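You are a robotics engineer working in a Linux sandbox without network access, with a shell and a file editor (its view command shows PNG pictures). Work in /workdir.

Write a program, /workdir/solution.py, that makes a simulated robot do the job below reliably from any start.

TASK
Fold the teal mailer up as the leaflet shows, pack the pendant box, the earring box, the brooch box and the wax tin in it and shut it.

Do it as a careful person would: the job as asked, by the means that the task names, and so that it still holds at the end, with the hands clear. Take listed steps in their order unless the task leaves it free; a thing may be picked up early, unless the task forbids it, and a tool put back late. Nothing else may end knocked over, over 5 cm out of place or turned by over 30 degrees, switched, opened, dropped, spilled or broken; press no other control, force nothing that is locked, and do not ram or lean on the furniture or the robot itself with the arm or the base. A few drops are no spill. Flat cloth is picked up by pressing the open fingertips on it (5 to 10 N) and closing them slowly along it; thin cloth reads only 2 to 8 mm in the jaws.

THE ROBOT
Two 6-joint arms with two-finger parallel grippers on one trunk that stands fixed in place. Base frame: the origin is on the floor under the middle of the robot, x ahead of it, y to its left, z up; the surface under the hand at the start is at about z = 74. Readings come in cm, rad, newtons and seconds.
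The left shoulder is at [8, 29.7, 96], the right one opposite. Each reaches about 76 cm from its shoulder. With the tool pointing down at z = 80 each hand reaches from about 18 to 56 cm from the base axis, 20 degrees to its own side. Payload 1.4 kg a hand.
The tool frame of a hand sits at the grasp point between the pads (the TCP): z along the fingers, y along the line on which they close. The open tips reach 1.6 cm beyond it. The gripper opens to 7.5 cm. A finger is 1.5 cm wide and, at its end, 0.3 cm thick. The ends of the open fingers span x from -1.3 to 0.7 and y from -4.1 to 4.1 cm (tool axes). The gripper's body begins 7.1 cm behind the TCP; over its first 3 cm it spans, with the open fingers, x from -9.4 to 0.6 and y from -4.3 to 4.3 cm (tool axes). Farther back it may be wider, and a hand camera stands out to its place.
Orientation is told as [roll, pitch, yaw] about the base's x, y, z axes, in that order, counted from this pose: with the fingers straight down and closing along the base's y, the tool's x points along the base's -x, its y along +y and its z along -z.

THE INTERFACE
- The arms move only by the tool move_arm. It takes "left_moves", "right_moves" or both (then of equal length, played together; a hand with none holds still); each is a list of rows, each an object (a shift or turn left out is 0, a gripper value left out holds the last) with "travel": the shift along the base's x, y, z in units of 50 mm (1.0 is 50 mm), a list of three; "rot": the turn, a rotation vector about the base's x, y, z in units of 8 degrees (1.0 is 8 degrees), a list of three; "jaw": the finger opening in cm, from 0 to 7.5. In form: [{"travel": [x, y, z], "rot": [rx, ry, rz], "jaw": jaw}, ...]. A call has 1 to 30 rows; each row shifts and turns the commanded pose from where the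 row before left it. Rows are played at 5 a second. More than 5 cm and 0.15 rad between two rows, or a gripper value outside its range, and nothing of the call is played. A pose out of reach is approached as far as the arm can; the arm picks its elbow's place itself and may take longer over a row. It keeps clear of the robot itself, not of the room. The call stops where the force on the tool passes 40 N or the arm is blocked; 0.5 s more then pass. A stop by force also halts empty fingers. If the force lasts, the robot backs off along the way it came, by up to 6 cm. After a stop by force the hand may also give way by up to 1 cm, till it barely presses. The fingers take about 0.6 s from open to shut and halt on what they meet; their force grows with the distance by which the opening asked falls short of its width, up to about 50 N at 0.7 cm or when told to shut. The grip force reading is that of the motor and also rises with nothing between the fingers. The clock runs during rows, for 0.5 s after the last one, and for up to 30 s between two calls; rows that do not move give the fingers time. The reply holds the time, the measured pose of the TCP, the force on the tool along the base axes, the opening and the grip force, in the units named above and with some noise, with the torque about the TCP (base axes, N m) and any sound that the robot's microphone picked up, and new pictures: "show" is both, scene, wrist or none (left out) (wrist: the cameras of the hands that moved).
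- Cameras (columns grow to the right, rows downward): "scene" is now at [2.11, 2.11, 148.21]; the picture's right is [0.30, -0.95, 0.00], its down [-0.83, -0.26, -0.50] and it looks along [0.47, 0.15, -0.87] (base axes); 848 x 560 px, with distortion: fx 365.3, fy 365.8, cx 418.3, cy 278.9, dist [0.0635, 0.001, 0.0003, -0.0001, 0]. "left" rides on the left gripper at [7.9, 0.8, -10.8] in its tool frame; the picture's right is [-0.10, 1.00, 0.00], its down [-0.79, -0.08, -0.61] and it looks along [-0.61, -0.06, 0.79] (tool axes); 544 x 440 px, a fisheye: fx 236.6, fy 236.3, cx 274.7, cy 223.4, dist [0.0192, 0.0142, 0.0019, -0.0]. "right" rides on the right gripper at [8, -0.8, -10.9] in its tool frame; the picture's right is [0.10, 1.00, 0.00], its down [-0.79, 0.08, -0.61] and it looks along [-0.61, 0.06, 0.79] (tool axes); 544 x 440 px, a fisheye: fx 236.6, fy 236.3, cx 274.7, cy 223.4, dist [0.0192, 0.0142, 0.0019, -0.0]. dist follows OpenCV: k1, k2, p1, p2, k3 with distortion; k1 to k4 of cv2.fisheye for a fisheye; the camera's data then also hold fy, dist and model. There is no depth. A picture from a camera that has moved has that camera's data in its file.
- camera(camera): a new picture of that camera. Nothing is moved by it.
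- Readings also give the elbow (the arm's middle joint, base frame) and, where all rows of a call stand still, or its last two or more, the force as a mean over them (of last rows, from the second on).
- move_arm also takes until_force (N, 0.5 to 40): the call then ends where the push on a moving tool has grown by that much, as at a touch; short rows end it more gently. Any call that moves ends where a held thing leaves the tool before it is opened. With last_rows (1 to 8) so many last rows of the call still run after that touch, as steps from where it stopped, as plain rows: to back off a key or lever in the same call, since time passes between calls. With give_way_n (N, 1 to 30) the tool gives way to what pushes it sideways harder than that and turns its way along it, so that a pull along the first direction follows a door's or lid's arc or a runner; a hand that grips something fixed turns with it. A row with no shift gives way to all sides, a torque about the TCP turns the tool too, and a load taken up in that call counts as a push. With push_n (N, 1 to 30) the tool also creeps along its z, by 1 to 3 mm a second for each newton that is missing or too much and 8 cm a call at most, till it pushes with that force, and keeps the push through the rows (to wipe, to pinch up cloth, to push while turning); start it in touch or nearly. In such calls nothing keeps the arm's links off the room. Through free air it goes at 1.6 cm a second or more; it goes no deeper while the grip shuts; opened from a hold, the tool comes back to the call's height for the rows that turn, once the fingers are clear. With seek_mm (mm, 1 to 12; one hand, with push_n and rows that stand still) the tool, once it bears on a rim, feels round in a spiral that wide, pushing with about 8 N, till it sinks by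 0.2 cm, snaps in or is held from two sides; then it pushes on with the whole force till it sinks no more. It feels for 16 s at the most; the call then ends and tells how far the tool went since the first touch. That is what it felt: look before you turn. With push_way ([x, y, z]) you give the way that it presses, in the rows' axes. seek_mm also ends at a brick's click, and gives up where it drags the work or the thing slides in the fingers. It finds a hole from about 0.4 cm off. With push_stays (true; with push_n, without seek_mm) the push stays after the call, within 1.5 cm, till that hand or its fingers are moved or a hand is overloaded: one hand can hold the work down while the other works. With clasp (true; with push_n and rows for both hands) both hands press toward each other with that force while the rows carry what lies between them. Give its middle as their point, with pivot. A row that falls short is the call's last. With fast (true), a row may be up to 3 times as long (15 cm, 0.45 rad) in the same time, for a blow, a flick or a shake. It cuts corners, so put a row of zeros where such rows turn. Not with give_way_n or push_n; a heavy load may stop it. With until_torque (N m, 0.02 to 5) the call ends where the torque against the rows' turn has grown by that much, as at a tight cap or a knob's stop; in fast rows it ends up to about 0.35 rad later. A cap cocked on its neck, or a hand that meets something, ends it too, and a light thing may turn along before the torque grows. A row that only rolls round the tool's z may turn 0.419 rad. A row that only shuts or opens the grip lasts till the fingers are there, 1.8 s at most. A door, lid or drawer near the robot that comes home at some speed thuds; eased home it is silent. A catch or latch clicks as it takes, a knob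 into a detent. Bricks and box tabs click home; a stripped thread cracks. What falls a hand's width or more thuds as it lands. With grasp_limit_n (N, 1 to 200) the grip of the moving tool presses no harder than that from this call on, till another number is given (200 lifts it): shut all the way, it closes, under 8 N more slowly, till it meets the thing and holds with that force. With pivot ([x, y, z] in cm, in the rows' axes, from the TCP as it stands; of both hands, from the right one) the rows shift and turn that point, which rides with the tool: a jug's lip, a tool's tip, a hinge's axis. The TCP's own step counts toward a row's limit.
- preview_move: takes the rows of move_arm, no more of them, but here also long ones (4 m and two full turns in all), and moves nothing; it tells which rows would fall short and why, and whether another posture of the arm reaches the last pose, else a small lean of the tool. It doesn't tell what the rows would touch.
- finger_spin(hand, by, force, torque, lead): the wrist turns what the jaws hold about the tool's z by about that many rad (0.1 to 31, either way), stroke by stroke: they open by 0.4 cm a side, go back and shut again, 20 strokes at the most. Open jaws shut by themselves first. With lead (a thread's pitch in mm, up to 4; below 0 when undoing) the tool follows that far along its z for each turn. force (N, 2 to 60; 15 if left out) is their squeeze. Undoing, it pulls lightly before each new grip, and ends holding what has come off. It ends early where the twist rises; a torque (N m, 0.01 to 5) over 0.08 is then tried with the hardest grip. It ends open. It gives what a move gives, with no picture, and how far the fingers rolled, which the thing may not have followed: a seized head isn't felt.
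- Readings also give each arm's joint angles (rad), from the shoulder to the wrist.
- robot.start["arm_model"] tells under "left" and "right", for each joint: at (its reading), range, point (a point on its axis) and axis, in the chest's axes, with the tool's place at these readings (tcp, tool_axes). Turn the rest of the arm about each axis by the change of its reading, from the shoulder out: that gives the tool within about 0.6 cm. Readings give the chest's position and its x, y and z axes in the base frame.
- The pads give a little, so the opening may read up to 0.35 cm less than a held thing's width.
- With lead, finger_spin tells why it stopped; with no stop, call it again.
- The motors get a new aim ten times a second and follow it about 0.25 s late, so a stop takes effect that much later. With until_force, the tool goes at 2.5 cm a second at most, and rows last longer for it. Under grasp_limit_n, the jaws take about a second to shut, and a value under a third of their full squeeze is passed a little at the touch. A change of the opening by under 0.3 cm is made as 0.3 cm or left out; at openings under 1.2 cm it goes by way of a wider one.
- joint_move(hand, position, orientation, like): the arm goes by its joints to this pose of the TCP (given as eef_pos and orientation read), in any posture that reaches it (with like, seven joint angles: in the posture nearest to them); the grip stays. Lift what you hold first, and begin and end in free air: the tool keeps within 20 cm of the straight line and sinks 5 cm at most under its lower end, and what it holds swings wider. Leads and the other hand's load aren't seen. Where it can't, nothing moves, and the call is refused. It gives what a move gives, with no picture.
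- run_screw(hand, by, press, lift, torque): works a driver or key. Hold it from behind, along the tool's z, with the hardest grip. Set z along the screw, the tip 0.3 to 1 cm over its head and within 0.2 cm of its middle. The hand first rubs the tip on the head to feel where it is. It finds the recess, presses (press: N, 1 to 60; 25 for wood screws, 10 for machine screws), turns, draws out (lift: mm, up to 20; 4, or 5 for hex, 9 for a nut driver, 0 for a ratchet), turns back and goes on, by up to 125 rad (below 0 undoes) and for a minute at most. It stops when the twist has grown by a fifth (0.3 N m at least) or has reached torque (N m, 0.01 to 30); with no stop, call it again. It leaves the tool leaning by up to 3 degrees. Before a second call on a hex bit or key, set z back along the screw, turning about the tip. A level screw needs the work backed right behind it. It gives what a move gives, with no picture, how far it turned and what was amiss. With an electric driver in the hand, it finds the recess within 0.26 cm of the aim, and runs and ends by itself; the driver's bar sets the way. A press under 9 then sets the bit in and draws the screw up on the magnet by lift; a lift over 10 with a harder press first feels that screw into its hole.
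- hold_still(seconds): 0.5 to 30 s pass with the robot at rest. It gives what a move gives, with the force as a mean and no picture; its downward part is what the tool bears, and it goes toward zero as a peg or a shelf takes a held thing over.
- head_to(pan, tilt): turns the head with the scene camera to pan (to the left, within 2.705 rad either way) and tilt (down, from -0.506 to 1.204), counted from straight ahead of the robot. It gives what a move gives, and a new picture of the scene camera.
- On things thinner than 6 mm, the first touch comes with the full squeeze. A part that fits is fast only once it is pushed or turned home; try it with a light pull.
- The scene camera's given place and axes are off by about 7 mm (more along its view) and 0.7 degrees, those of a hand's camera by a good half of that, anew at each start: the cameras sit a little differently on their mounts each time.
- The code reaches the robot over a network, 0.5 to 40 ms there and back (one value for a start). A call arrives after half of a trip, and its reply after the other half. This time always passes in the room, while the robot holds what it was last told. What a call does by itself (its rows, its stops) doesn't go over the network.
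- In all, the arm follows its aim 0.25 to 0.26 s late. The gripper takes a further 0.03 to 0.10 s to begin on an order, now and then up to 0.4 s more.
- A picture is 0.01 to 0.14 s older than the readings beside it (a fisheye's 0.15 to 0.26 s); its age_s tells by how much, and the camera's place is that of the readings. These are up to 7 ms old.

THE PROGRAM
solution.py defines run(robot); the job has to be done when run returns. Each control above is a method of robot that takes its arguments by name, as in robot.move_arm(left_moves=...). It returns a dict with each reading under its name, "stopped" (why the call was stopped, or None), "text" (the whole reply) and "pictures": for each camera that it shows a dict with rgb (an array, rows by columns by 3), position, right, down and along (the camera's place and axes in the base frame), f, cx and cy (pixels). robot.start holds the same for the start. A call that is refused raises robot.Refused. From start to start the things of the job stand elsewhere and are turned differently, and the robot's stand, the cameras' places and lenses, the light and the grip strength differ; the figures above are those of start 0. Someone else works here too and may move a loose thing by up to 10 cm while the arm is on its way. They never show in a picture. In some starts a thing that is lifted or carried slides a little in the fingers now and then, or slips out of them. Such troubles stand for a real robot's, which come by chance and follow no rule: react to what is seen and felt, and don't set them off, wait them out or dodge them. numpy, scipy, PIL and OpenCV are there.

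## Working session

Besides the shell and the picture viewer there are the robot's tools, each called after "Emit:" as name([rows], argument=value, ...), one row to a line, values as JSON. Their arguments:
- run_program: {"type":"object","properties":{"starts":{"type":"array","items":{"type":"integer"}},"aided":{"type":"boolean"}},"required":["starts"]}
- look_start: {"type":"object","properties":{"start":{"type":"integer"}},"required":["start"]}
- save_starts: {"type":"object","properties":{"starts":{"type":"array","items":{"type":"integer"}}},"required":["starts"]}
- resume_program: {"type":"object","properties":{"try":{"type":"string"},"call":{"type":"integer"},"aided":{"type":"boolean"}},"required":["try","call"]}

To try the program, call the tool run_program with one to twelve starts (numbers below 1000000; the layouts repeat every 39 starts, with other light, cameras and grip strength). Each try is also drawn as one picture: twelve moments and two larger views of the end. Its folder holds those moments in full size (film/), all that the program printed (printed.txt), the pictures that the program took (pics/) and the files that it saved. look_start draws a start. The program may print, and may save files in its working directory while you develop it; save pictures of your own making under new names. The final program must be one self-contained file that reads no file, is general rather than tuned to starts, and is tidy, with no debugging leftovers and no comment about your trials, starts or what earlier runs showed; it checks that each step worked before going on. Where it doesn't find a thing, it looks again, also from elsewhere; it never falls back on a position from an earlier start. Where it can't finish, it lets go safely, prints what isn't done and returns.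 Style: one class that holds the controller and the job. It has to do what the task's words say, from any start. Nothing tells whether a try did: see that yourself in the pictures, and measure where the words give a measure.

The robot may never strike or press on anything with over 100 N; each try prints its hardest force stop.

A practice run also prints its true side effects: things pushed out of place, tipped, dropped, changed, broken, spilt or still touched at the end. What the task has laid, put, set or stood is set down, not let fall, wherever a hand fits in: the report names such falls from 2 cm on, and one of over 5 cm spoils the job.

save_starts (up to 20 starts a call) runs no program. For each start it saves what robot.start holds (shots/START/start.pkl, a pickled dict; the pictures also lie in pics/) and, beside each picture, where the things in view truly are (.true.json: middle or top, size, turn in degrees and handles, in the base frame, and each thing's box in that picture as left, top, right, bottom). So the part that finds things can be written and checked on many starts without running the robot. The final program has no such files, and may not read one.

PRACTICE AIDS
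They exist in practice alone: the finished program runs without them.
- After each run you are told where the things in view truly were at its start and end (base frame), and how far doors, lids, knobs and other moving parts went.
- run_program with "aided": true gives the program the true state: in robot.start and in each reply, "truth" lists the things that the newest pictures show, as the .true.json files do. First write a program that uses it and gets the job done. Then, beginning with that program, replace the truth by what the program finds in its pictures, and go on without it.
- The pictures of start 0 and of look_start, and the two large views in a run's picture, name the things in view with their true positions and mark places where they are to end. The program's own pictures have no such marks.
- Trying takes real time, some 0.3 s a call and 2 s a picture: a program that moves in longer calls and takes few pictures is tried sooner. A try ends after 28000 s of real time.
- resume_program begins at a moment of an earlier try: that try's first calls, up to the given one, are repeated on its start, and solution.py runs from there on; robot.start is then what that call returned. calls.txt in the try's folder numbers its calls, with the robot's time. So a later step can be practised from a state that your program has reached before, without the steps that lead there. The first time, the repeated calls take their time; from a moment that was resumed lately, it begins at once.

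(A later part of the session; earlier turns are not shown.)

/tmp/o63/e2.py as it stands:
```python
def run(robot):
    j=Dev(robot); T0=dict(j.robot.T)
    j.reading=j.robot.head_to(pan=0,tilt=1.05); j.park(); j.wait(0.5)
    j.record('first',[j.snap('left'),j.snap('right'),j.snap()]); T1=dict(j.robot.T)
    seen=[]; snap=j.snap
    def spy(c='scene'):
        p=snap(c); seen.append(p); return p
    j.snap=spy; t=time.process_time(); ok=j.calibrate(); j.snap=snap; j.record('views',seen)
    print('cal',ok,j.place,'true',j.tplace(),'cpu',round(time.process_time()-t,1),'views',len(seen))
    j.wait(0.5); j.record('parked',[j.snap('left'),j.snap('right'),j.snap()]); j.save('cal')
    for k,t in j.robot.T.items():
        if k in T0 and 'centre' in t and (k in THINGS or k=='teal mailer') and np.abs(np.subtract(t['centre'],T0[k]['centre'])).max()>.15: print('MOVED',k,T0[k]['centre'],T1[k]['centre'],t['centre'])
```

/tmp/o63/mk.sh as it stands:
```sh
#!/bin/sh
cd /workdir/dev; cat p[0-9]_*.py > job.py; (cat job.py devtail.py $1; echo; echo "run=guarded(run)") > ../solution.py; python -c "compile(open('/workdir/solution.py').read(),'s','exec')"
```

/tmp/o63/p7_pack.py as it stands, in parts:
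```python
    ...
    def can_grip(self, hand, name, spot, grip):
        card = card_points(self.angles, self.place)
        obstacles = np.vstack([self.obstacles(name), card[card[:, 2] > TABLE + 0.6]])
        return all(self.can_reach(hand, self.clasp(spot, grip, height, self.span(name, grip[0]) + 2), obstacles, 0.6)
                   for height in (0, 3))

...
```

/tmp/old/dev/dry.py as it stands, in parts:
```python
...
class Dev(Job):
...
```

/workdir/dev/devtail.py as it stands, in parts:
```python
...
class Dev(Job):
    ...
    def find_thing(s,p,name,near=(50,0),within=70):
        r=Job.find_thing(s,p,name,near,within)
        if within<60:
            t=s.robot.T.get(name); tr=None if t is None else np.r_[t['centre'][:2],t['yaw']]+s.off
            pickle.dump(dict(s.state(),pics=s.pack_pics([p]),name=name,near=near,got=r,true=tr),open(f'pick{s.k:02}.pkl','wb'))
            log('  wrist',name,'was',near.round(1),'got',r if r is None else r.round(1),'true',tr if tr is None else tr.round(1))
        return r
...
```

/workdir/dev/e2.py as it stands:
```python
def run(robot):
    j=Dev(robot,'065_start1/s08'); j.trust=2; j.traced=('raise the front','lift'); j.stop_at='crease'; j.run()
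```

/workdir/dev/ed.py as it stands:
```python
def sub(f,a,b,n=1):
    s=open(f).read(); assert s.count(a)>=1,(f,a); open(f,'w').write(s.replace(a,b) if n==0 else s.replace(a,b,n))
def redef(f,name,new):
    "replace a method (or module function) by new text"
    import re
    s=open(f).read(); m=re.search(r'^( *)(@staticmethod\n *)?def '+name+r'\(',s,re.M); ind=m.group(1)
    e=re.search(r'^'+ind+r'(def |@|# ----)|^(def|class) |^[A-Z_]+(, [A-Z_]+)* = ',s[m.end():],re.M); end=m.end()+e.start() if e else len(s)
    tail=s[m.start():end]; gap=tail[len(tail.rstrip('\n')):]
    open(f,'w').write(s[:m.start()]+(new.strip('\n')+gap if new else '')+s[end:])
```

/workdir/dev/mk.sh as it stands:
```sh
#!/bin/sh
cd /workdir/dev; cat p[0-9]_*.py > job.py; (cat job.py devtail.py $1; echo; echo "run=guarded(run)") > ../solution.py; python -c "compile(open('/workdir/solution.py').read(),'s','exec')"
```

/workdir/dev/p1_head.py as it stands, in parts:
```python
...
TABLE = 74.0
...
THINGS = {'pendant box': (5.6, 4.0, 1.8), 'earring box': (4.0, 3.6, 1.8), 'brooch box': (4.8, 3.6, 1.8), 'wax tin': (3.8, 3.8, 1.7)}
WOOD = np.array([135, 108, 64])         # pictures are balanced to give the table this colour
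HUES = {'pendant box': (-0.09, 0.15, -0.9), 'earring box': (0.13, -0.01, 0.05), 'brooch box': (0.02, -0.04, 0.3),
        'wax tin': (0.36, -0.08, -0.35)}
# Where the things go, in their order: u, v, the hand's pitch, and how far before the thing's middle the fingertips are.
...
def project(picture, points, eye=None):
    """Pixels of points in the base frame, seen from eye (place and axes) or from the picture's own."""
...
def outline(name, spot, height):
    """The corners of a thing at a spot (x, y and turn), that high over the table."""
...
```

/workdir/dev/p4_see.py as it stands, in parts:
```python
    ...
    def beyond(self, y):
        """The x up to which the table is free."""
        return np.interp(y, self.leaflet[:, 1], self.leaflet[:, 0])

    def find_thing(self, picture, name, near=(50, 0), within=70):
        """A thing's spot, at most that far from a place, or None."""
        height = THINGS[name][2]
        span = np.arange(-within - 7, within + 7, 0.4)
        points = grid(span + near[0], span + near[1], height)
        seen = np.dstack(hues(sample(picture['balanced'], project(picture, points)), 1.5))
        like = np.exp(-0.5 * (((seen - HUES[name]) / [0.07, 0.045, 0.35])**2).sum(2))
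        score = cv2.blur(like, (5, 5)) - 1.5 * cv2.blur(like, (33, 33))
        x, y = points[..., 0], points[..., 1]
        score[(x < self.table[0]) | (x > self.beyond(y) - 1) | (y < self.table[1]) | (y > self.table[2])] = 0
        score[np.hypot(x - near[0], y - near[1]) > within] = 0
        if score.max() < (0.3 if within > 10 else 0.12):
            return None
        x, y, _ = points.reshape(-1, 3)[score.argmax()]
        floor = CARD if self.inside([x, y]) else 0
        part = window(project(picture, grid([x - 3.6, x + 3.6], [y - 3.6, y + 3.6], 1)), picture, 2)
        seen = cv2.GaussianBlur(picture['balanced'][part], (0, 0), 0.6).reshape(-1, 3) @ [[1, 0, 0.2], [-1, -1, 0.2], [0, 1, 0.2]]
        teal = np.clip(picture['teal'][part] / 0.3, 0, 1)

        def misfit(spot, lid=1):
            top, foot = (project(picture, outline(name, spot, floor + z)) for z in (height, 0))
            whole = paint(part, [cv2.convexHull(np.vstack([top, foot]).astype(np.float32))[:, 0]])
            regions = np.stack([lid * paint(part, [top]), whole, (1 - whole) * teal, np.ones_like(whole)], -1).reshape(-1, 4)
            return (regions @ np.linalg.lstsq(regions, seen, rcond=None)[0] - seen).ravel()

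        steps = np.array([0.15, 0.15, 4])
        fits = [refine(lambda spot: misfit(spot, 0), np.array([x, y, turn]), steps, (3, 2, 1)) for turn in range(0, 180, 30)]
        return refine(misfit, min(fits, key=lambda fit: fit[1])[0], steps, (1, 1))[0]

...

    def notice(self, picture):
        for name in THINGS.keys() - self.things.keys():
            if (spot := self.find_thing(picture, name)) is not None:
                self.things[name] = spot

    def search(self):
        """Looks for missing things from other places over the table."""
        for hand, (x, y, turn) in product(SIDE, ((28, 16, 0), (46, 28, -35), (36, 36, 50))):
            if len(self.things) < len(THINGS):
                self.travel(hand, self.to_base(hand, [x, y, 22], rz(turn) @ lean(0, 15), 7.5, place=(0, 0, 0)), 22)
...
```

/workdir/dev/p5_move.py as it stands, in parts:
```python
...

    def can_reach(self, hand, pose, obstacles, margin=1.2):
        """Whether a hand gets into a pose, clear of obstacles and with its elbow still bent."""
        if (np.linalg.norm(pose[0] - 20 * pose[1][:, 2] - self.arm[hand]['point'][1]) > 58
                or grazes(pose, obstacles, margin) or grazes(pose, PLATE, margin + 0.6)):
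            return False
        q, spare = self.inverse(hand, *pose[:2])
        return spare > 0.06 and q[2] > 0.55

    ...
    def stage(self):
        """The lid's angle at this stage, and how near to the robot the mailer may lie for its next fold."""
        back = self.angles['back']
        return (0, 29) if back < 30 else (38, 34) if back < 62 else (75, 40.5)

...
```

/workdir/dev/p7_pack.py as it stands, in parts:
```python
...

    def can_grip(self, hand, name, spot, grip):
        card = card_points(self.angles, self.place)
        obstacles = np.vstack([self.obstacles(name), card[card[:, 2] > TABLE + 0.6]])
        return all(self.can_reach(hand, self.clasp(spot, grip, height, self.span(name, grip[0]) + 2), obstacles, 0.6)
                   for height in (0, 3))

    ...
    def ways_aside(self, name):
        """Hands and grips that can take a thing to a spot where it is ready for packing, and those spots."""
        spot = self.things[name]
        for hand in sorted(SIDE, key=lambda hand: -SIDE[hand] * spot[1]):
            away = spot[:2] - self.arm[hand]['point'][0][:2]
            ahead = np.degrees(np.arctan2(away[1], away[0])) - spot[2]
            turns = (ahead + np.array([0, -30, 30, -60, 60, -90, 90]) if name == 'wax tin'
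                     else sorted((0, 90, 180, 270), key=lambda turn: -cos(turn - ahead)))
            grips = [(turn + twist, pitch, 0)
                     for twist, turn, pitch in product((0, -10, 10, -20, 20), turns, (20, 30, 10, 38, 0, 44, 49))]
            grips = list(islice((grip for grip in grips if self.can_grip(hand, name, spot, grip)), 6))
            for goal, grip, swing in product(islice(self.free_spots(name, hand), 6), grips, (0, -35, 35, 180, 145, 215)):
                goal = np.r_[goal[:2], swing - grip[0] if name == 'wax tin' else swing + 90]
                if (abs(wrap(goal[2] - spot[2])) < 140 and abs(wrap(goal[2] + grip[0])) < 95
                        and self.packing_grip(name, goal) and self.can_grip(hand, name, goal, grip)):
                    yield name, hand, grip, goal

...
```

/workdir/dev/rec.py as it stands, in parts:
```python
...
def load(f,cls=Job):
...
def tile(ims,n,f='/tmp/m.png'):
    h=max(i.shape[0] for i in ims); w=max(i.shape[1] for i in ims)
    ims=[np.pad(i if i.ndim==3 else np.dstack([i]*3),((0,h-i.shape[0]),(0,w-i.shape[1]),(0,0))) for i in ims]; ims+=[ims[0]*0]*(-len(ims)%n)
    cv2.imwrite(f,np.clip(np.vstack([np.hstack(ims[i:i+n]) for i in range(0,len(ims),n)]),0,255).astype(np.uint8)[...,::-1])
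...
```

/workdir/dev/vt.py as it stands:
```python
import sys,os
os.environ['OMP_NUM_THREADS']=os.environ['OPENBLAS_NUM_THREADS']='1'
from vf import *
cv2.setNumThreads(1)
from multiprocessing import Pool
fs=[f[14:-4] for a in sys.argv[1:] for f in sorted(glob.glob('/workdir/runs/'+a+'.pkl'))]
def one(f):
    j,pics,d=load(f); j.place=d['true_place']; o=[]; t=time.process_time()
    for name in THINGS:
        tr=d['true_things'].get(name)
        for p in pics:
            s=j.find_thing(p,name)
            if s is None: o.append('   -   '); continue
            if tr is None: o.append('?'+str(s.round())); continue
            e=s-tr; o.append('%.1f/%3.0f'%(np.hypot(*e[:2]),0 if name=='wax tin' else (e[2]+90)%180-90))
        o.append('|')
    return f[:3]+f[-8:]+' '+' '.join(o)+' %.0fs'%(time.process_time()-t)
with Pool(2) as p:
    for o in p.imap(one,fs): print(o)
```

View /tmp/m.png

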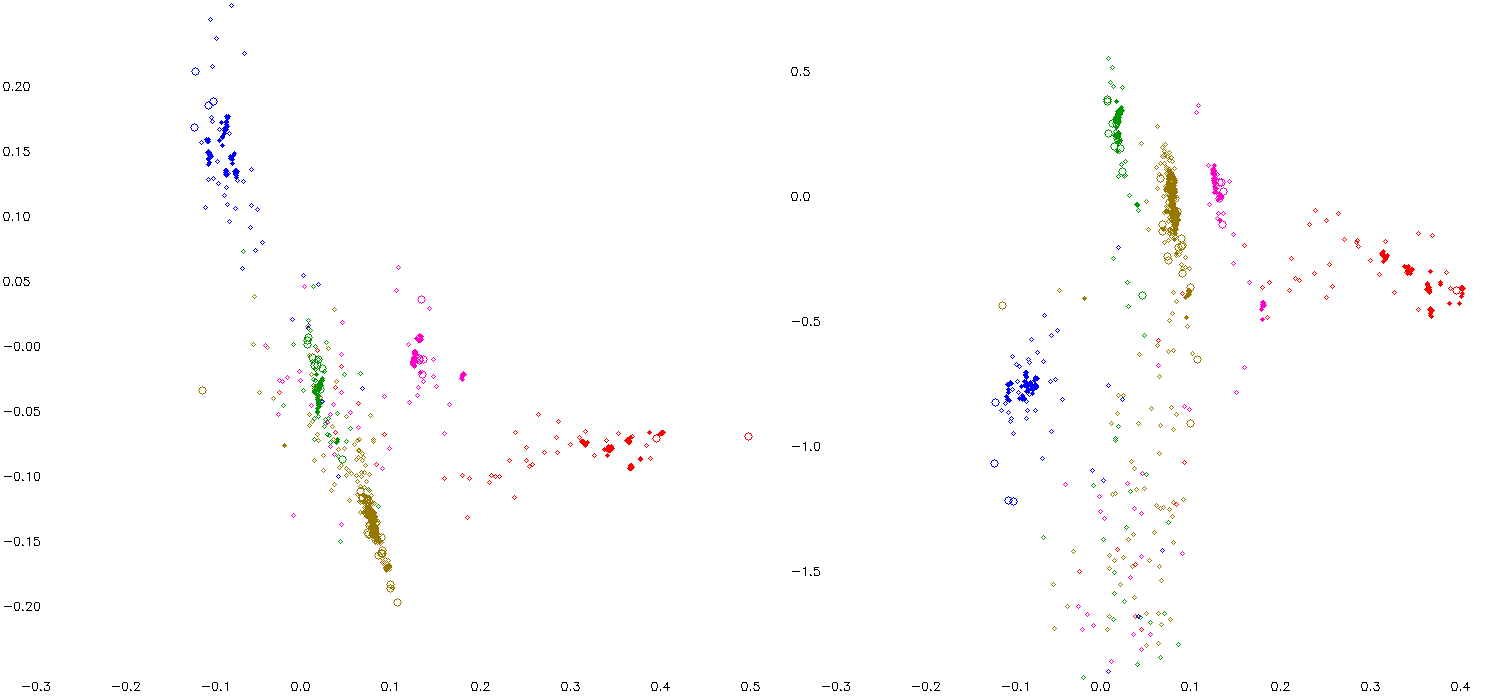

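```bash
cd /workdir/dev; python - <<'E'
from ed import *
sub('p1_head.py','''HUES = {'pendant box': (-0.09, 0.15, -0.9), 'earring box': (0.13, -0.01, 0.05), 'brooch box': (0.02, -0.04, 0.3),
        'wax tin': (0.36, -0.08, -0.35)}''','''HUES = {'pendant box': (-0.06, 0.11, -0.9), 'earring box': (0.135, -0.005, -0.1), 'brooch box': (0.02, -0.035, 0.2),
        'wax tin': (0.3, -0.06, -0.4)}''')
sub('p4_see.py','''        like = np.exp(-0.5 * (((seen - HUES[name]) / [0.07, 0.045, 0.35])**2).sum(2))
''','''        seen[..., :2] *= np.exp(0.6 * np.maximum(seen[..., 2:], -0.6))      # the cameras show bright colours paler
        like = np.exp(-0.5 * (((seen - HUES[name]) / [0.055, 0.04, 0.45])**2).sum(2))
''')
redef('p4_see.py','notice','''
    def notice(self, picture):
        """Looks for the things that are still missing: a hand's camera is trusted only for the table right before it."""
        place, axes = picture['eye']
        middle = place + axes[:, 2] * (TABLE - place[2]) / min(axes[2, 2], -0.5)
        for name in THINGS.keys() - self.things.keys():
            if (spot := self.find_thing(picture, name, middle, 70 if picture['camera'] == 'scene' else 22)) is not None:
                self.things[name] = spot
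''')
sub('p4_see.py','def find_thing(self, picture, name, near=(50, 0), within=70):','def find_thing(self, picture, name, near, within):')
sub('devtail.py','if within<60:','if within<10:')
sub('p5_move.py','''    def can_reach(self, hand, pose, obstacles, margin=1.2):
        """Whether a hand gets into a pose, clear of obstacles and with its elbow still bent."""''','''    def can_reach(self, hand, pose, obstacles, margin=1.2, bend=0.55):
        """Whether a hand gets into a pose, clear of obstacles and with its elbow still bent that far."""''')
sub('p5_move.py','q[2] > 0.55','q[2] > bend')
sub('p7_pack.py','def can_grip(self, hand, name, spot, grip):','def can_grip(self, hand, name, spot, grip, bend=0.55):')
sub('p7_pack.py','obstacles, 0.6)','obstacles, 0.6, bend)')
sub('p7_pack.py','''            grips = [(turn + twist, pitch, 0)
                     for twist, turn, pitch in product((0, -10, 10, -20, 20), turns, (20, 30, 10, 38, 0, 44, 49))]
            grips = list(islice((grip for grip in grips if self.can_grip(hand, name, spot, grip)), 6))
''','''            choices = product(((0.9, 0), (0.7, 0.9), (0.5, 1.2)), (0, -10, 10, -20, 20), turns, (20, 30, 10, 38, 0, 44, 49))
            grips = list(islice((grip for (bend, before), twist, turn, pitch in choices
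                                 if self.can_grip(hand, name, spot, grip := (turn + twist, pitch, before), bend)), 6))
''')
sub('p5_move.py','''        return (0, 29) if back < 30 else (38, 34) if back < 62 else (75, 40.5)''','''        back, nearest = (0, 29) if back < 30 else (38, 34) if back < 62 else (75, 40.5)
        return back, max(nearest, self.table[0] + 5)''')
sub('vt.py',"s=j.find_thing(p,name)","j.things={k:0 for k in THINGS if k!=name}; j.notice(p); s=j.things.get(name)")
E
./mk.sh e2.py; python vt.py '063_start33/rec[03]0' '066_start1/rec15' '065_start1/rec0[02]' '065_start10/rec[02]0' '065_start34/rec[012]7' '063_start12/rec[02]5' 063_start12/rec00
cat > vk.py <<'E'
from rec import *
import sys
for f in [f for a in sys.argv[1:] for f in sorted(glob.glob('/workdir/runs/'+a+'.pkl'))]:
    j,pics,d=load(f); s=j.find_thing(pics[0],d['name'],d['near'],3)
    print(f[14:-4][-9:],d['name'][:3],None if s is None else (s-d['near']).round(1),end='; ')
E
python vk.py '06[5]*/pick*'; python alldry.py 0 'prise' 4 34 37 9 12 18 2
```

```text
06333/rec00 0.0/ -1 2.2/-71    -    | 0.1/  1    -    0.6/ -0 | 0.2/ -1    -       -    | 0.0/  0 0.7/  0    -    | 1s
06333/rec30 0.1/  0 0.2/ -2    -    | 0.2/  1    -    0.6/  1 | 0.2/ -0    -       -    | 0.2/  0    -       -    | 0s
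066t1/rec15 0.6/  1 0.8/ -2    -    | 0.5/  0    -    0.4/  0 | 0.6/ -0    -       -    | 0.6/  0    -       -    | 1s
065t1/rec00 0.6/  1    -       -    | 0.4/ -1    -    0.2/  1 | 0.4/ -0    -    3.8/ 39 | 0.6/  0    -       -    | 0s
065t1/rec02 0.6/  2 0.7/ -3    -    | 0.6/  0    -    0.4/ -0 | 0.5/  1    -    4.7/  3 | 0.6/  0    -       -    | 1s
06510/rec00 0.4/ -0    -       -    | 0.5/ -0    -    0.1/ -0 | 0.3/  0 31.1/-16 0.3/ -0 | 0.2/  0 0.6/  0    -    | 1s
06510/rec20 0.4/  0    -       -    | 0.5/ -0    -    0.3/  0 | 0.6/  0 50.1/ 10 12.6/ -2 | 0.3/  0 1.0/  0    -    | 1s
06534/rec07 0.1/  1 0.5/ -3    -    | 0.1/ -1    -    0.2/ -1 | 0.2/ -2    -       -    | 0.0/  0    -       -    | 0s
06534/rec17 0.1/  0 0.4/ -5    -    | 0.1/ -1    -    0.1/  0 | 0.1/ -1    -       -    | 0.0/  0    -       -    | 0s
06534/rec27 0.1/  0 0.4/ -6    -    | 0.1/ -1    -    0.1/  0 | 0.3/  3    -       -    | 0.0/  0    -       -    | 0s
06312/rec05 0.6/  1 0.6/  0    -    | 0.7/  0    -    0.4/ -0 | 0.7/ -2 0.9/ 20    -    | 0.6/  0    -       -    | 1s
06312/rec25 0.6/  2 0.6/ -0    -    | 0.7/ -0    -    0.4/  2 | 0.7/  0 0.7/ 13    -    | 0.6/  0    -       -    | 1s
06312/rec00 0.7/  0 0.7/  1    -    | 0.5/  1    -    0.5/ -3 | 0.8/ -1    -       -    | 0.6/  0    -       -    | 0s
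t1/pick01 pen [ -0.3   0.7 180.9]; t1/pick02 ear [  0.1  -0.  180.2]; t1/pick03 bro [-0.1  0.1 -0.1]; 10/pick01 ear [0.2 0.  0.7]; 10/pick02 bro [ 0.2 -0.  -0.2]; 10/pick08 wax None; 34/pick01 pen [ -0.4   0.4 185.7]; 34/pick02 ear [-0.2 -0.5  1.1]; 34/pick03 ear [-0.1 -0.5  1.3]; 34/pick04 wax [  -0.2    0.2 -171.4]; 4: aside 4 push 1 
34: aside 4 push 7 
37: aside 4 push 1 
9: aside 4 push 1 
12: aside 2 push 2 
18: aside 4 push 1 
2: aside 4 push 2 
```

```bash
cd /workdir/dev; python - <<'E'
from ed import *
sub('p4_see.py','''        score[(x < self.table[0]) | (x > self.beyond(y) - 1) | (y < self.table[1]) | (y > self.table[2])] = 0
''','''        far = self.beyond(y) if picture['camera'] == 'scene' or within < 10 else self.leaflet[:, 0].min()
        score[(x < self.table[0]) | (x > far - 1) | (y < self.table[1]) | (y > self.table[2])] = 0
''')
E
./mk.sh e2.py; python vt.py '065_start10/rec[02]0'; python - <<'E'
from rec import *
ims=[]
for f in('065_start10/pick08','065_start34/pick04','065_start34/pick02'):
    j,pics,d=load(f); p=pics[0]; im=np.clip(p['balanced'],0,255).astype(np.uint8).copy()
    cv2.polylines(im,[project(p,outline(d['name'],d['near'],1.8)).astype(np.int32)],True,(0,255,0)); ims.append(im); print(d['near'],j.beyond(d['near'][1]))
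tile(ims,3)
E
```

```text
06510/rec00 0.4/ -0    -       -    | 0.5/ -0    -    0.1/ -0 | 0.3/  0 31.1/-16 0.3/ -0 | 0.2/  0 0.6/  0    -    | 1s
06510/rec20 0.4/  0    -       -    | 0.5/ -0    -    0.3/  0 | 0.6/  0 50.1/ 10 16.7/-23 | 0.3/  0 1.0/  0    -    | 1s
[ 43.64  27.4  160.83] 75.05184027560709
[ 46.14  11.54 162.02] 98.5
[ 69.54 -38.86  33.02] 80.0
```

View /tmp/m.png

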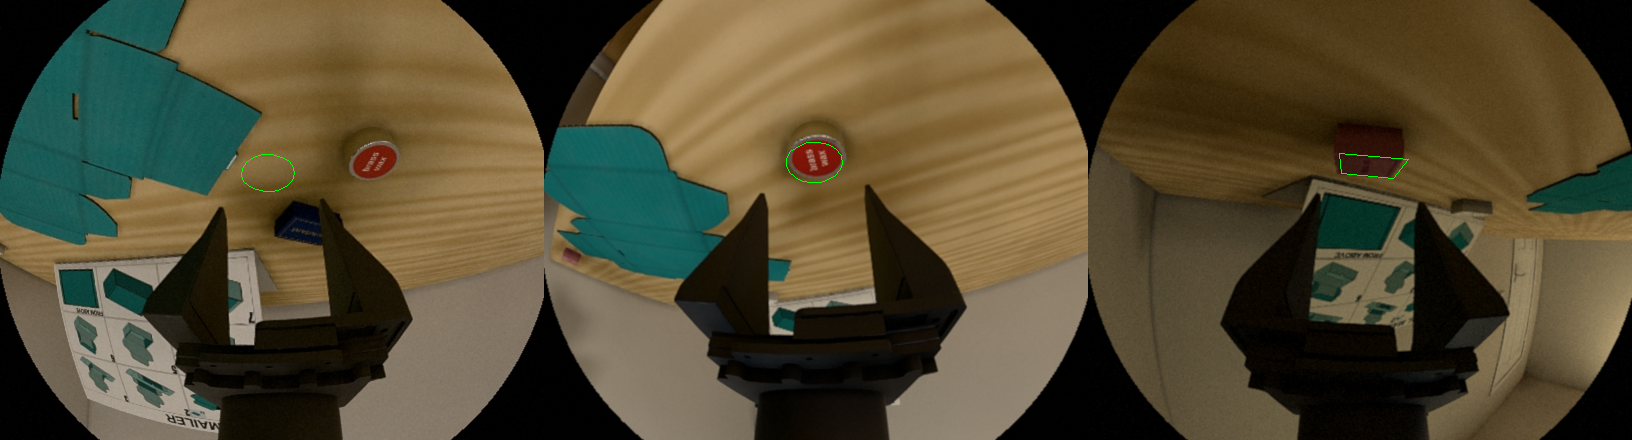

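```bash
cd /workdir/dev; sed -i "s/else self.leaflet\[:, 0\].min()$/else self.leaflet[:, 0].min() - 4/" p4_see.py; ./mk.sh e2.py; python vt.py '065_start10/rec[02]0'; cat > e1.py <<'E'
def run(robot):
    j=Dev(robot); j.trust=0; j.traced=(); j.run()
E
./mk.sh e1.py; python dry.py 20 | tail -22 | cut -c1-150
```

```text
06510/rec00 0.4/ -0    -       -    | 0.5/ -0    -    0.1/ -0 | 0.3/  0    -    0.3/ -0 | 0.2/  0 0.6/  0    -    | 1s
06510/rec20 0.4/  0    -       -    | 0.5/ -0    -    0.3/  0 | 0.6/  0    -       -    | 0.3/  0 1.0/  0    -    | 0s
fold the left back ear in 
fold the left front ear in 
fold the right back ear in 
fold the right front ear in 
lift the left wall 
crease the left wall 
roll the left wall in 
press the left tab home 
lift the right wall 
crease the right wall 
roll the right wall in 
press the right tab home 
pack the wax tin l wax  [48. 31. 13.] g[-13.  43.   1.] -> [44.  4. 14.] 
pack the brooch box r broo [ 46. -38. -95.] g[90. 43.  1.] -> [ 44.  -3. -89.] 
pack the pendant box l pend [38. 31. 90.] g[-90.  27.   0.] -> [40.  3. 91.] 
pack the earring box r earr [ 53. -33.  78.] g[-90.  27.   0.] -> [40. -3. 91.] 
fold the left wing in 
fold the right wing in 
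bend the tuck flap 
shut the lid 
The mailer is folded, packed and shut.
sim s 755.9
```

Emit:
run_program(starts=[34,4,17], aided=true)

```text
start 34: the program ran to its end; ended at 1727 s after 748 calls; force stops 0; side effects: none; picture: runs/067_start34/film.png
truly, at the start (base frame, cm): teal mailer middle [51.0, -19.0, 74.1], turned 46.0 degrees; pendant box middle [58.0, 4.2, 74.9], turned -121.0 degrees; teal mailer inside top [50.7, -18.7, 74.3], turned 46.0 degrees; earring box middle [69.3, -38.7, 74.9], turned 33.0 degrees; brooch box middle [73.9, -16.8, 74.9], turned 121.0 degrees; wax tin middle [45.9, 11.7, 74.8], turned 162.0 degrees; teal mailer left back ear middle [38.0, -21.4, 74.1], turned to 0.0 degrees (shut 90.0, open 0.0); teal mailer left lid wing middle [33.2, -15.1, 74.1], turned to 0.0 degrees (shut 90.0, open 0.0); teal mailer left wall top middle [40.9, -29.4, 74.1], turned to -0.0 degrees (shut 90.0, open 0.0); teal mailer left inner wall middle [38.9, -31.5, 74.1], turned to 0.0 degrees (shut 90.0, open 0.0); teal mailer left outer wall middle [43.0, -27.2, 74.1], turned to -0.0 degrees (shut 90.0, open 0.0); teal mailer back wall middle [45.4, -13.5, 74.1], turned to -0.0 degrees (shut 90.0, open 0.0); teal mailer lid middle [39.9, -8.2, 74.1], turned to -0.0 degrees (shut 90.0, open 0.0); teal mailer tuck flap middle [34.6, -3.2, 74.1], turned to -0.0 degrees (shut 90.0, open 0.0); teal mailer left front ear middle [49.1, -32.0, 74.1], turned to -0.0 degrees (shut 90.0, open 0.0); teal mailer front wall middle [56.6, -24.4, 74.1], turned to 0.0 degrees (shut 90.0, open 0.0)
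truly, at the end (base frame, cm): teal mailer middle [41.8, -0.7, 74.1], turned -92.0 degrees; pendant box middle [39.1, 31.0, 74.9], turned -89.0 degrees; teal mailer inside top [42.2, -0.7, 74.3], turned -92.0 degrees; earring box middle [38.1, -40.7, 74.9], turned 48.0 degrees; brooch box middle [44.3, -3.8, 75.2], turned 88.0 degrees; wax tin middle [44.2, 2.2, 75.1], turned -175.0 degrees; teal mailer right lid wing middle [46.7, -10.5, 84.5], turned to 0.0 degrees (shut 90.0, open 0.0); teal mailer right wall top middle [41.5, -9.2, 79.4], turned to 92.0 degrees (shut 90.0, open 0.0); teal mailer right outer wall middle [41.5, -9.5, 76.8], turned to 89.5 degrees (shut 90.0, open 0.0); teal mailer left lid wing middle [47.0, 8.7, 84.5], turned to 11.3 degrees (shut 90.0, open 0.0); teal mailer right inner wall middle [41.5, -8.8, 76.9], turned to 87.2 degrees (shut 90.0, open 0.0); teal mailer left wall top middle [42.1, 7.9, 79.5], turned to 88.8 degrees (shut 90.0, open 0.0); teal mailer left outer wall middle [42.2, 8.2, 76.8], turned to 89.5 degrees (shut 90.0, open 0.0); teal mailer left inner wall middle [42.1, 7.5, 76.9], turned to 90.5 degrees (shut 90.0, open 0.0); teal mailer tuck flap middle [47.2, -0.9, 91.7], turned to -0.7 degrees (shut 90.0, open 0.0); teal mailer front wall middle [36.7, -0.5, 76.8], turned to 89.8 degrees (shut 90.0, open 0.0)
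truly, parts that move: teal mailer left back ear turns from 90 (shut) to 0 (open) degrees: 0 at the start, -1.3 to 134.4 on the way, 89.4 at the end; teal mailer left lid wing turns from 90 (shut) to 0 (open) degrees: 0 at the start, 0 to 37.2 on the way, 11.3 at the end; teal mailer left wall top turns from 90 (shut) to 0 (open) degrees: -0 at the start, -0.1 to 98.1 on the way, 88.8 at the end; teal mailer left inner wall turns from 90 (shut) to 0 (open) degrees: 0 at the start, 0 to 110 on the way, 90.5 at the end; teal mailer left outer wall turns from 90 (shut) to 0 (open) degrees: -0 at the start, -0.1 to 90.5 on the way, 89.5 at the end; teal mailer back wall turns from 90 (shut) to 0 (open) degrees: -0 at the start, -0.1 to 89.7 on the way, 89.7 at the end; teal mailer lid turns from 90 (shut) to 0 (open) degrees: -0 at the start, -0.6 to 14.1 on the way, -0.4 at the end; teal mailer tuck flap turns from 90 (shut) to 0 (open) degrees: -0 at the start, -1.3 to 0.3 on the way, -0.7 at the end
While trying to lay the things ready: the pendant box is not where it was.
While trying to pack the wax tin: the wax tin is not where it was.
Not done: roll the right wall in, and all that follows it (4 tries have failed).

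start 4: the program ran to its end; ended at 1008 s after 424 calls; force stops 0; side effects: none; picture: runs/067_start4/film.png
truly, at the start (base frame, cm): teal mailer middle [49.4, -5.5, 74.1], turned -91.0 degrees; pendant box middle [57.4, 17.2, 74.9], turned -144.0 degrees; teal mailer inside top [49.8, -5.5, 74.3], turned -91.0 degrees; earring box middle [68.7, -24.7, 74.9], turned 102.0 degrees; brooch box middle [45.2, -30.4, 74.9], turned -18.0 degrees; wax tin middle [72.1, 9.7, 74.8], turned -78.0 degrees; teal mailer right front ear middle [41.6, -16.1, 74.1], turned to -0.0 degrees (shut 90.0, open 0.0); teal mailer right wall top middle [49.2, -20.0, 74.1], turned to -0.0 degrees (shut 90.0, open 0.0); teal mailer right outer wall middle [49.2, -17.0, 74.1], turned to -0.0 degrees (shut 90.0, open 0.0); teal mailer right inner wall middle [49.1, -22.9, 74.1], turned to -0.0 degrees (shut 90.0, open 0.0); teal mailer front wall middle [41.6, -5.4, 74.1], turned to 0.0 degrees (shut 90.0, open 0.0); teal mailer right back ear middle [56.9, -16.4, 74.1], turned to 0.0 degrees (shut 90.0, open 0.0); teal mailer left front ear middle [41.9, 5.3, 74.1], turned to -0.0 degrees (shut 90.0, open 0.0); teal mailer back wall middle [57.2, -5.7, 74.1], turned to -0.0 degrees (shut 90.0, open 0.0); teal mailer left outer wall middle [49.6, 6.0, 74.1], turned to -0.0 degrees (shut 90.0, open 0.0); teal mailer right lid wing middle [64.8, -15.4, 74.1], turned to 0.0 degrees (shut 90.0, open 0.0)
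truly, at the end (base frame, cm): teal mailer middle [42.2, -0.7, 74.2], turned -92.0 degrees; pendant box middle [38.6, 30.6, 74.9], turned -90.0 degrees; teal mailer inside top [42.6, -0.7, 74.3], turned -92.0 degrees; earring box middle [38.6, -31.0, 74.9], turned 89.0 degrees; brooch box middle [48.5, -31.2, 74.9], turned -90.0 degrees; wax tin middle [75.0, 9.2, 74.8], turned -78.0 degrees; teal mailer right lid wing middle [46.9, -10.5, 84.5], turned to 0.1 degrees (shut 90.0, open 0.0); teal mailer right wall top middle [41.9, -9.2, 79.4], turned to 95.1 degrees (shut 90.0, open 0.0); teal mailer left lid wing middle [47.2, 8.7, 84.5], turned to 15.4 degrees (shut 90.0, open 0.0); teal mailer right outer wall middle [41.9, -9.5, 76.8], turned to 89.5 degrees (shut 90.0, open 0.0); teal mailer left wall top middle [42.6, 7.8, 79.4], turned to 93.4 degrees (shut 90.0, open 0.0); teal mailer right inner wall middle [41.9, -8.8, 76.8], turned to 84.1 degrees (shut 90.0, open 0.0); teal mailer left outer wall middle [42.6, 8.2, 76.8], turned to 89.5 degrees (shut 90.0, open 0.0); teal mailer left inner wall middle [42.6, 7.5, 76.8], turned to 85.9 degrees (shut 90.0, open 0.0); teal mailer tuck flap middle [47.2, -0.9, 91.7], turned to -0.8 degrees (shut 90.0, open 0.0); teal mailer front wall middle [37.1, -0.4, 76.8], turned to 89.3 degrees (shut 90.0, open 0.0)
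truly, parts that move: teal mailer right front ear turns from 90 (shut) to 0 (open) degrees: -0 at the start, -10.1 to 137.7 on the way, 89.4 at the end; teal mailer right wall top turns from 90 (shut) to 0 (open) degrees: -0 at the start, -0 to 99.2 on the way, 95.1 at the end; teal mailer right outer wall turns from 90 (shut) to 0 (open) degrees: -0 at the start, -0 to 90 on the way, 89.5 at the end; teal mailer right inner wall turns from 90 (shut) to 0 (open) degrees: -0 at the start, -0 to 109.2 on the way, 84.1 at the end; teal mailer front wall turns from 90 (shut) to 0 (open) degrees: 0 at the start, 0 to 139.5 on the way, 89.3 at the end; teal mailer right back ear turns from 90 (shut) to 0 (open) degrees: 0 at the start, -7.3 to 133.4 on the way, 89.4 at the end; teal mailer left front ear turns from 90 (shut) to 0 (open) degrees: -0 at the start, -10.1 to 136 on the way, 89.4 at the end; teal mailer back wall turns from 90 (shut) to 0 (open) degrees: -0 at the start, -0 to 89.3 on the way, 89.3 at the end
While trying to lay the things ready: the wax tin is not where it was.
While trying to lay the things ready: the jaws missed the wax tin.
While trying to lay the things ready: the wax tin is not where it was.
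While trying to lay the things ready: the jaws missed the wax tin.
While trying to pack the wax tin: no hand gets at the wax tin.
While trying to pack the wax tin: no hand gets at the wax tin.
While trying to pack the wax tin: no hand gets at the wax tin.
While trying to pack the wax tin: no hand gets at the wax tin.
While trying to pack the wax tin: no hand gets at the wax tin.
Not done: pack the wax tin, and all that follows it (5 tries have failed).

start 17: the program ran to its end; ended at 1196 s after 498 calls; force stops 0; side effects: none; picture: runs/067_start17/film.png
truly, at the start (base frame, cm): teal mailer middle [28.9, 11.1, 74.1], turned -119.0 degrees; pendant box middle [22.5, 32.1, 74.9], turned 115.0 degrees; teal mailer inside top [29.2, 10.9, 74.3], turned -119.0 degrees; earring box middle [42.9, -29.2, 74.9], turned -37.0 degrees; brooch box middle [32.9, -21.6, 74.9], turned 106.0 degrees; wax tin middle [29.9, 33.5, 74.8], turned -177.0 degrees; teal mailer left inner wall middle [37.2, 26.4, 74.1], turned to -0.0 degrees (shut 90.0, open 0.0); teal mailer left wall top middle [35.8, 23.8, 74.1], turned to -0.0 degrees (shut 90.0, open 0.0); teal mailer left outer wall middle [34.4, 21.2, 74.1], turned to -0.0 degrees (shut 90.0, open 0.0); teal mailer left front ear middle [27.3, 24.2, 74.1], turned to -0.0 degrees (shut 90.0, open 0.0); teal mailer right back ear middle [30.5, -2.0, 74.1], turned to 0.0 degrees (shut 90.0, open 0.0); teal mailer right wall top middle [22.0, -1.6, 74.1], turned to -0.0 degrees (shut 90.0, open 0.0); teal mailer right outer wall middle [23.4, 1.0, 74.1], turned to -0.0 degrees (shut 90.0, open 0.0); teal mailer right inner wall middle [20.6, -4.1, 74.1], turned to -0.0 degrees (shut 90.0, open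 0.0); teal mailer left back ear middle [40.7, 16.9, 74.1], turned to 0.0 degrees (shut 90.0, open 0.0); teal mailer right lid wing middle [37.9, -4.7, 74.1], turned to 0.0 degrees (shut 90.0, open 0.0)
truly, at the end (base frame, cm): teal mailer middle [40.9, -2.4, 74.1], turned -94.0 degrees; pendant box middle [22.5, 32.1, 74.9], turned 115.0 degrees; teal mailer inside top [41.3, -2.5, 74.3], turned -94.0 degrees; earring box middle [42.9, -29.2, 74.9], turned -37.0 degrees; brooch box middle [43.7, -6.0, 75.2], turned 85.0 degrees; wax tin middle [43.5, 0.5, 75.1], turned 170.0 degrees; teal mailer right lid wing middle [45.1, -12.4, 84.5], turned to 0.0 degrees (shut 90.0, open 0.0); teal mailer right wall top middle [40.2, -10.9, 79.4], turned to 93.5 degrees (shut 90.0, open 0.0); teal mailer right outer wall middle [40.2, -11.3, 76.8], turned to 89.5 degrees (shut 90.0, open 0.0); teal mailer right inner wall middle [40.3, -10.6, 76.8], turned to 85.8 degrees (shut 90.0, open 0.0); teal mailer left lid wing middle [46.1, 6.8, 84.5], turned to 13.1 degrees (shut 90.0, open 0.0); teal mailer left wall top middle [41.5, 6.1, 79.5], turned to 89.7 degrees (shut 90.0, open 0.0); teal mailer left outer wall middle [41.5, 6.4, 76.8], turned to 89.5 degrees (shut 90.0, open 0.0); teal mailer left inner wall middle [41.5, 5.7, 76.9], turned to 89.5 degrees (shut 90.0, open 0.0); teal mailer tuck flap middle [45.6, -2.8, 91.7], turned to -0.8 degrees (shut 90.0, open 0.0); teal mailer front wall middle [35.7, -2.0, 76.8], turned to 89.3 degrees (shut 90.0, open 0.0)
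truly, parts that move: teal mailer left inner wall turns from 90 (shut) to 0 (open) degrees: -0 at the start, -0 to 110.6 on the way, 89.5 at the end; teal mailer left wall top turns from 90 (shut) to 0 (open) degrees: -0 at the start, -0.2 to 95.6 on the way, 89.7 at the end; teal mailer left outer wall turns from 90 (shut) to 0 (open) degrees: -0 at the start, -0 to 90.5 on the way, 89.5 at the end; teal mailer left front ear turns from 90 (shut) to 0 (open) degrees: -0 at the start, -10.2 to 139.1 on the way, 89.4 at the end; teal mailer right back ear turns from 90 (shut) to 0 (open) degrees: 0 at the start, -7.8 to 134.4 on the way, 89.4 at the end; teal mailer right wall top turns from 90 (shut) to 0 (open) degrees: -0 at the start, -0.1 to 99.3 on the way, 93.5 at the end; teal mailer right outer wall turns from 90 (shut) to 0 (open) degrees: -0 at the start, -0 to 90.5 on the way, 89.5 at the end; teal mailer right inner wall turns from 90 (shut) to 0 (open) degrees: -0 at the start, -0 to 106 on the way, 85.8 at the end
Not done: roll the right wall in, and all that follows it (4 tries have failed).
```

```bash
cd /workdir; cut -c1-190 runs/067_start17/log.txt
```

```text
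   [54] t66 P[ 28.9  12.  -27. ] err [0. 0. 0.] |  | BAD pend [-0.7 -0.1 -0.3], earr [1.3 0.3 0.7], broo [ 1.   0.1 -1.5], wax  [-0.7  0.1  0. ] | fit 0.007 cpu 9
1 lay the things ready
  wrist brooch box was [ 33.9 -20.6 106. ] got [ 33.7 -20.6 107.6] true [ 32.9 -20.7 107.5]
   [69] t97 P[ 28.9  12.  -27. ] err [ 0. -0.  0.] |  | BAD pend [-0.7 -0.2 -0.5], earr [1.3 0.3 1. ], broo [1.6 0.5 0.6], wax  [-0.7  0.   0. ] | fit 0.007 cpu 4
2 lay the things ready #1
  wrist wax tin was [ 29.2  34.5 133.4] got [29.3 34.5 55.5] true [  29.9   34.4 -175.5]
   [83] t123 P[ 28.9  12.  -27. ] err [-0. -0.  0.] |  | BAD pend [-0.7 -0.1 -0.8], earr [1.3 0.3 0.9], broo [ 1.6  0.5 -0.1], wax  [-0.5  0.6  0. ] | fit 0.007 cpu 4
3 push the mailer into place
   [90] t141 P[ 32.2   3.3 -26.9] err [0.3 0.  0.1] |  | BAD pend [-0.7 -0.1 -1.1], earr [1.4 0.3 0.1], broo [1.6 0.5 1. ] | fit 0.008 cpu 9
4 push the mailer into place #1
   [97] t165 P[ 30.8  -1.1 -13.3] err [0.4 0.  0.2] |  | BAD pend [-0.7 -0.1 -0.1], earr [1.4 0.3 0.2], broo [1.6 0.5 1.4] | fit 0.007 cpu 5
5 push the mailer into place #2
   [104] t187 P[30.8 -0.5 -7.5] err [ 0.4 -0.   0.2] |  | BAD pend [-0.7 -0.1 -0.2], earr [1.4 0.3 0.3], broo [1.6 0.5 1. ], wax  [-0.5  0.6  0. ] | fit 0.007 cpu 8
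6 push the mailer into place #3
   [111] t208 P[31.5 -0.8 -4.6] err [0.4 0.  0.2] |  | BAD pend [-0.7 -0.1 -0.5], earr [ 1.4  0.3 -0. ], broo [1.6 0.5 0.1], wax  [-0.5  0.6  0. ] | fit 0.008 cpu 4
7 prise up a wing
   [126] t234 P[31.6 -0.8 -4.7] err [0.4 0.1 0.3] | Lwing=14? | BAD pend [-0.7 -0.1 -0.4], earr [1.4 0.3 0.1], broo [1.6 0.5 0.2], wax  [-0.5  0.6  0. ] | fit 0.008 cpu 4
8 lift the lid
   [140] t275 P[31.6 -0.8 -4.6] err [ 0.5 -0.   0.2] | back=41? Lwing=17? | BAD pend [-0.7 -0.1  0. ], earr [1.3 0.4 1.2], broo [1.6 0.5 1.3] | fit 0.032 cpu 8
9 push the mailer into place #4
   [147] t297 P[33.5 -0.9  6.8] err [0.5 0.1 0.2] |  | BAD pend [-0.7 -0.2 -0.3], earr [1.4 0.3 1.4], broo [1.6 0.5 1. ] | fit 0.038 cpu 4
10 push the mailer into place #5
   [154] t314 P[34.7 -0.4 -0.7] err [0.4 0.1 0.2] |  | BAD pend [-0.7 -0.1  0. ], earr [1.3 0.3 0.7], broo [1.6 0.5 0.8], wax  [-0.5  0.6  0. ] | fit 0.040 cpu 5
11 raise the back wall
   [169] t358 P[34.6 -0.4 -0.5] err [0.4 0.1 0.3] | back=81? lid=4? | BAD pend [-0.7 -0.1  0.1], earr [1.3 0.3 0.7], broo [ 1.6  0.5 -0.2], wax  [-0.5  0.6  0. ] | fit 0.034 cpu 7
12 push the mailer into place #6
   [176] t380 P[40.6  0.5 -1.6] err [0.4 0.3 0.2] | back=76? | BAD pend [-0.7 -0.1 -0.4], earr [1.4 0.3 0.9], broo [1.6 0.5 0.9], wax  [-0.6  0.6  0. ] | fit 0.051 cpu 8
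13 raise the front wall
   [194] t430 P[41.   0.4 -2.8] err [0.5 0.3 0.2] | front=80? back=69? | BAD pend [-0.7 -0.2 -0.2], earr [1.4 0.3 0.1], broo [1.7 0.5 0.6], wax  [-0.5  0.6  0. ] | fit 0.063 cpu 9
14 fold the left back ear in
   [208] t476 P[41.   0.4 -2.8] err [0.5 0.3 0.3] | LbackE=78? | BAD pend [-0.7 -0.1 -0.1], earr [1.3 0.3 0.7], broo [1.6 0.5 1.1] | fit 0.071 cpu 4
15 fold the left front ear in
   [222] t516 P[41.1  0.5 -2.9] err [0.5 0.3 0.2] | front=77? LfrontE=81 | BAD pend [-0.7 -0.1 -0.2], earr [1.3 0.4 1. ], broo [1.6 0.5 0.1], wax  [-0.5  0.7  0. ] | fit 0.070 cpu 5
16 fold the right back ear in
   [236] t558 P[41.1  0.5 -2.9] err [0.5 0.3 0.2] | back=73? RbackE=78? | BAD pend [-0.7 -0.1 -0.3], earr [1.3 0.4 1.2], broo [1.6 0.6 1.1], wax  [-0.5  0.6  0. ] | fit 0.072 cpu 8
17 fold the right front ear in
   [250] t603 P[41.1  0.5 -2.8] err [0.5 0.3 0.2] | RfrontE=79 | BAD pend [-0.7 -0.1  0. ], earr [1.4 0.4 1. ], broo [1.6 0.5 0.6], wax  [-0.5  0.6  0. ] | fit 0.071 cpu 5
18 lift the left wall
   [266] t644 P[41.1  0.3 -3.2] err [0.5 0.3 0.1] | lid=1? Louter=48 | BAD Linner 9/1, pend [-0.7 -0.1 -0.3], earr [1.4 0.4 1.1], broo [1.6 0.5 0.9], wax  [-0.5  0.6  0. ] | fit 0.075 cpu 5
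19 crease the left wall
   [285] t691 P[41.1  0.3 -3. ] err [0.5 0.3 0.2] | Louter=38 Ltop=53 | BAD Ltop 47/53, Linner 8/1, pend [-0.7 -0.1 -0.6], earr [1.4 0.3 0.5], broo [1.6 0.5 0.3], wax  [-0.5  0.6  0. ] | fit
20 roll the left wall in
   [310] t745 P[39.6  1.2 -2.9] err [ 0.5  0.3 -0. ] | front=83? back=83? LfrontE=89 LbackE=87? Louter=90 Ltop=75 Linner=104 Lwing=13 | BAD Ltop 86/75, Linner 96/104, pend [-0.7 -0.1 -0.1], 
21 draw the mailer into place
   [319] t776 P[42.  -0.   0.3] err [ 0.6  0.4 -0.1] |  | BAD Ltop 86/76, Linner 96/103, pend [-0.7 -0.1 -0.3], earr [1.4 0.4 1.4], broo [1.6 0.5 0.2], wax  [-0.5  0.6  0. ] | fit 0.078 cpu 
22 press the left tab home
  [321] bear heard: click [2.2, 0.9, 7.2] [0.3, 0.9, 0.5]
   [327] t794 P[42.  -0.1  0.3] err [ 0.6  0.3 -0.1] | front=88? back=89? Ltop=95 Linner=84 | BAD Linner 97/84, pend [-0.7 -0.1  0.1], earr [1.4 0.4 1.2], broo [1.6 0.5 0.4], wax  [-0.5  0.6
23 lift the right wall
   [343] t838 P[42.   0.2  1.2] err [0.5 0.3 0.2] | RfrontE=84 RbackE=84 Router=46 Rtop=4 | BAD Ltop 89/95, Linner 97/84, Rinner 9/1, pend [-0.7 -0.1  0.1], earr [ 1.4  0.4 -0.4], broo [1.6 
24 crease the right wall
   [362] t884 P[41.8  0.1  2.2] err [ 0.6  0.3 -0.1] | Router=35 Rtop=52 | BAD Ltop 88/93, Linner 100/86, pend [-0.7 -0.1 -0.1], earr [ 1.4  0.3 -0.2], broo [1.6 0.5 0.8], wax  [-0.5  0.6  0
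25 roll the right wall in
  [372] seat_tab heard: click [-0.1, -0.5, 7.1] [0.8, 0.0, -1.0]
   [382] t931 P[41.9  0.   2.8] err [0.5 0.4 0.2] | LfrontE=85? RfrontE=89 RbackE=89 Router=90 Ltop=92 Rtop=81 Linner=87 Rinner=98 | BAD Rtop 93/81, Linner 94/87, Rinner 91/98, pend [-0.7 -0
26 press the right tab home
   [390] t949 P[41.9  0.   2.8] err [0.6 0.4 0.2] | LfrontE=88? Rtop=94 Rinner=85 | BAD Linner 94/87, Rinner 91/85, pend [-0.7 -0.1 -0.4], earr [1.4 0.3 0.2], broo [1.6 0.5 0.6] | fit 0.089 
27 pack the wax tin
  wrist wax tin was [47.9 31.  88.3] got [48.  31.1 57.2] true [ 48.4  30.4 173.5]
   [405] t981 P[41.9  0.   2.9] err [0.6 0.4 0.3] |  | BAD Linner 94/87, Rinner 91/85, pend [-0.8 -0.2  0. ], earr [1.3 0.4 0.8], broo [1.6 0.5 1.1] | fit 0.092 cpu 5
28 pack the brooch box
  wrist brooch box was [ 50.2 -35.   90.6] got [ 49.4 -35.1  94.9] true [ 48.6 -35.5  89.5]
   [420] t1013 P[42.  -0.1  3.9] err [0.5 0.4 0. ] | RfrontE=96? | BAD Linner 94/87, Rinner 22/85, pend [-0.7 -0.1  0.1], earr [1.3 0.3 1.6] | fit 0.111 cpu 9
29 draw the mailer into place #1
   [429] t1038 P[42.2 -0.1 -0.2] err [0.6 0.4 0.2] |  | BAD Linner 94/87, Rinner 21/85, pend [-0.7 -0.2 -0.3], earr [1.4 0.3 0.7] | fit 0.111 cpu 5
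30 roll the right wall in #1
   [452] t1087 P[42.  -0.4 -1. ] err [0.6 0.4 0.1] | LfrontE=91? RfrontE=88? | BAD Linner 95/88, Rinner 31/86, pend [-0.7 -0.1  0.5], earr [1.3 0.4 0.7], broo [0.6 0.5 1.4] | fit 0.111 cpu 9
31 roll the right wall in #2
   [475] t1141 P[41.9 -0.7 -2. ] err [0.5 0.4 0.2] | Rtop=92 Rinner=88 | BAD Rtop 101/92, Linner 95/89, Rinner 18/88, pend [-0.7 -0.1 -1.1], earr [1.4 0.3 0.8] | fit 0.110 cpu 10
32 roll the right wall in #3
   [498] t1196 P[41.5 -1.1 -2.7] err [0.6 0.4 0.1] | RfrontE=86? | BAD Rinner 31/86, pend [-0.7 -0.1 -0.2], earr [1.3 0.4 0.8], broo [ 0.6  0.4 -1. ] | fit 0.108 cpu 8
```

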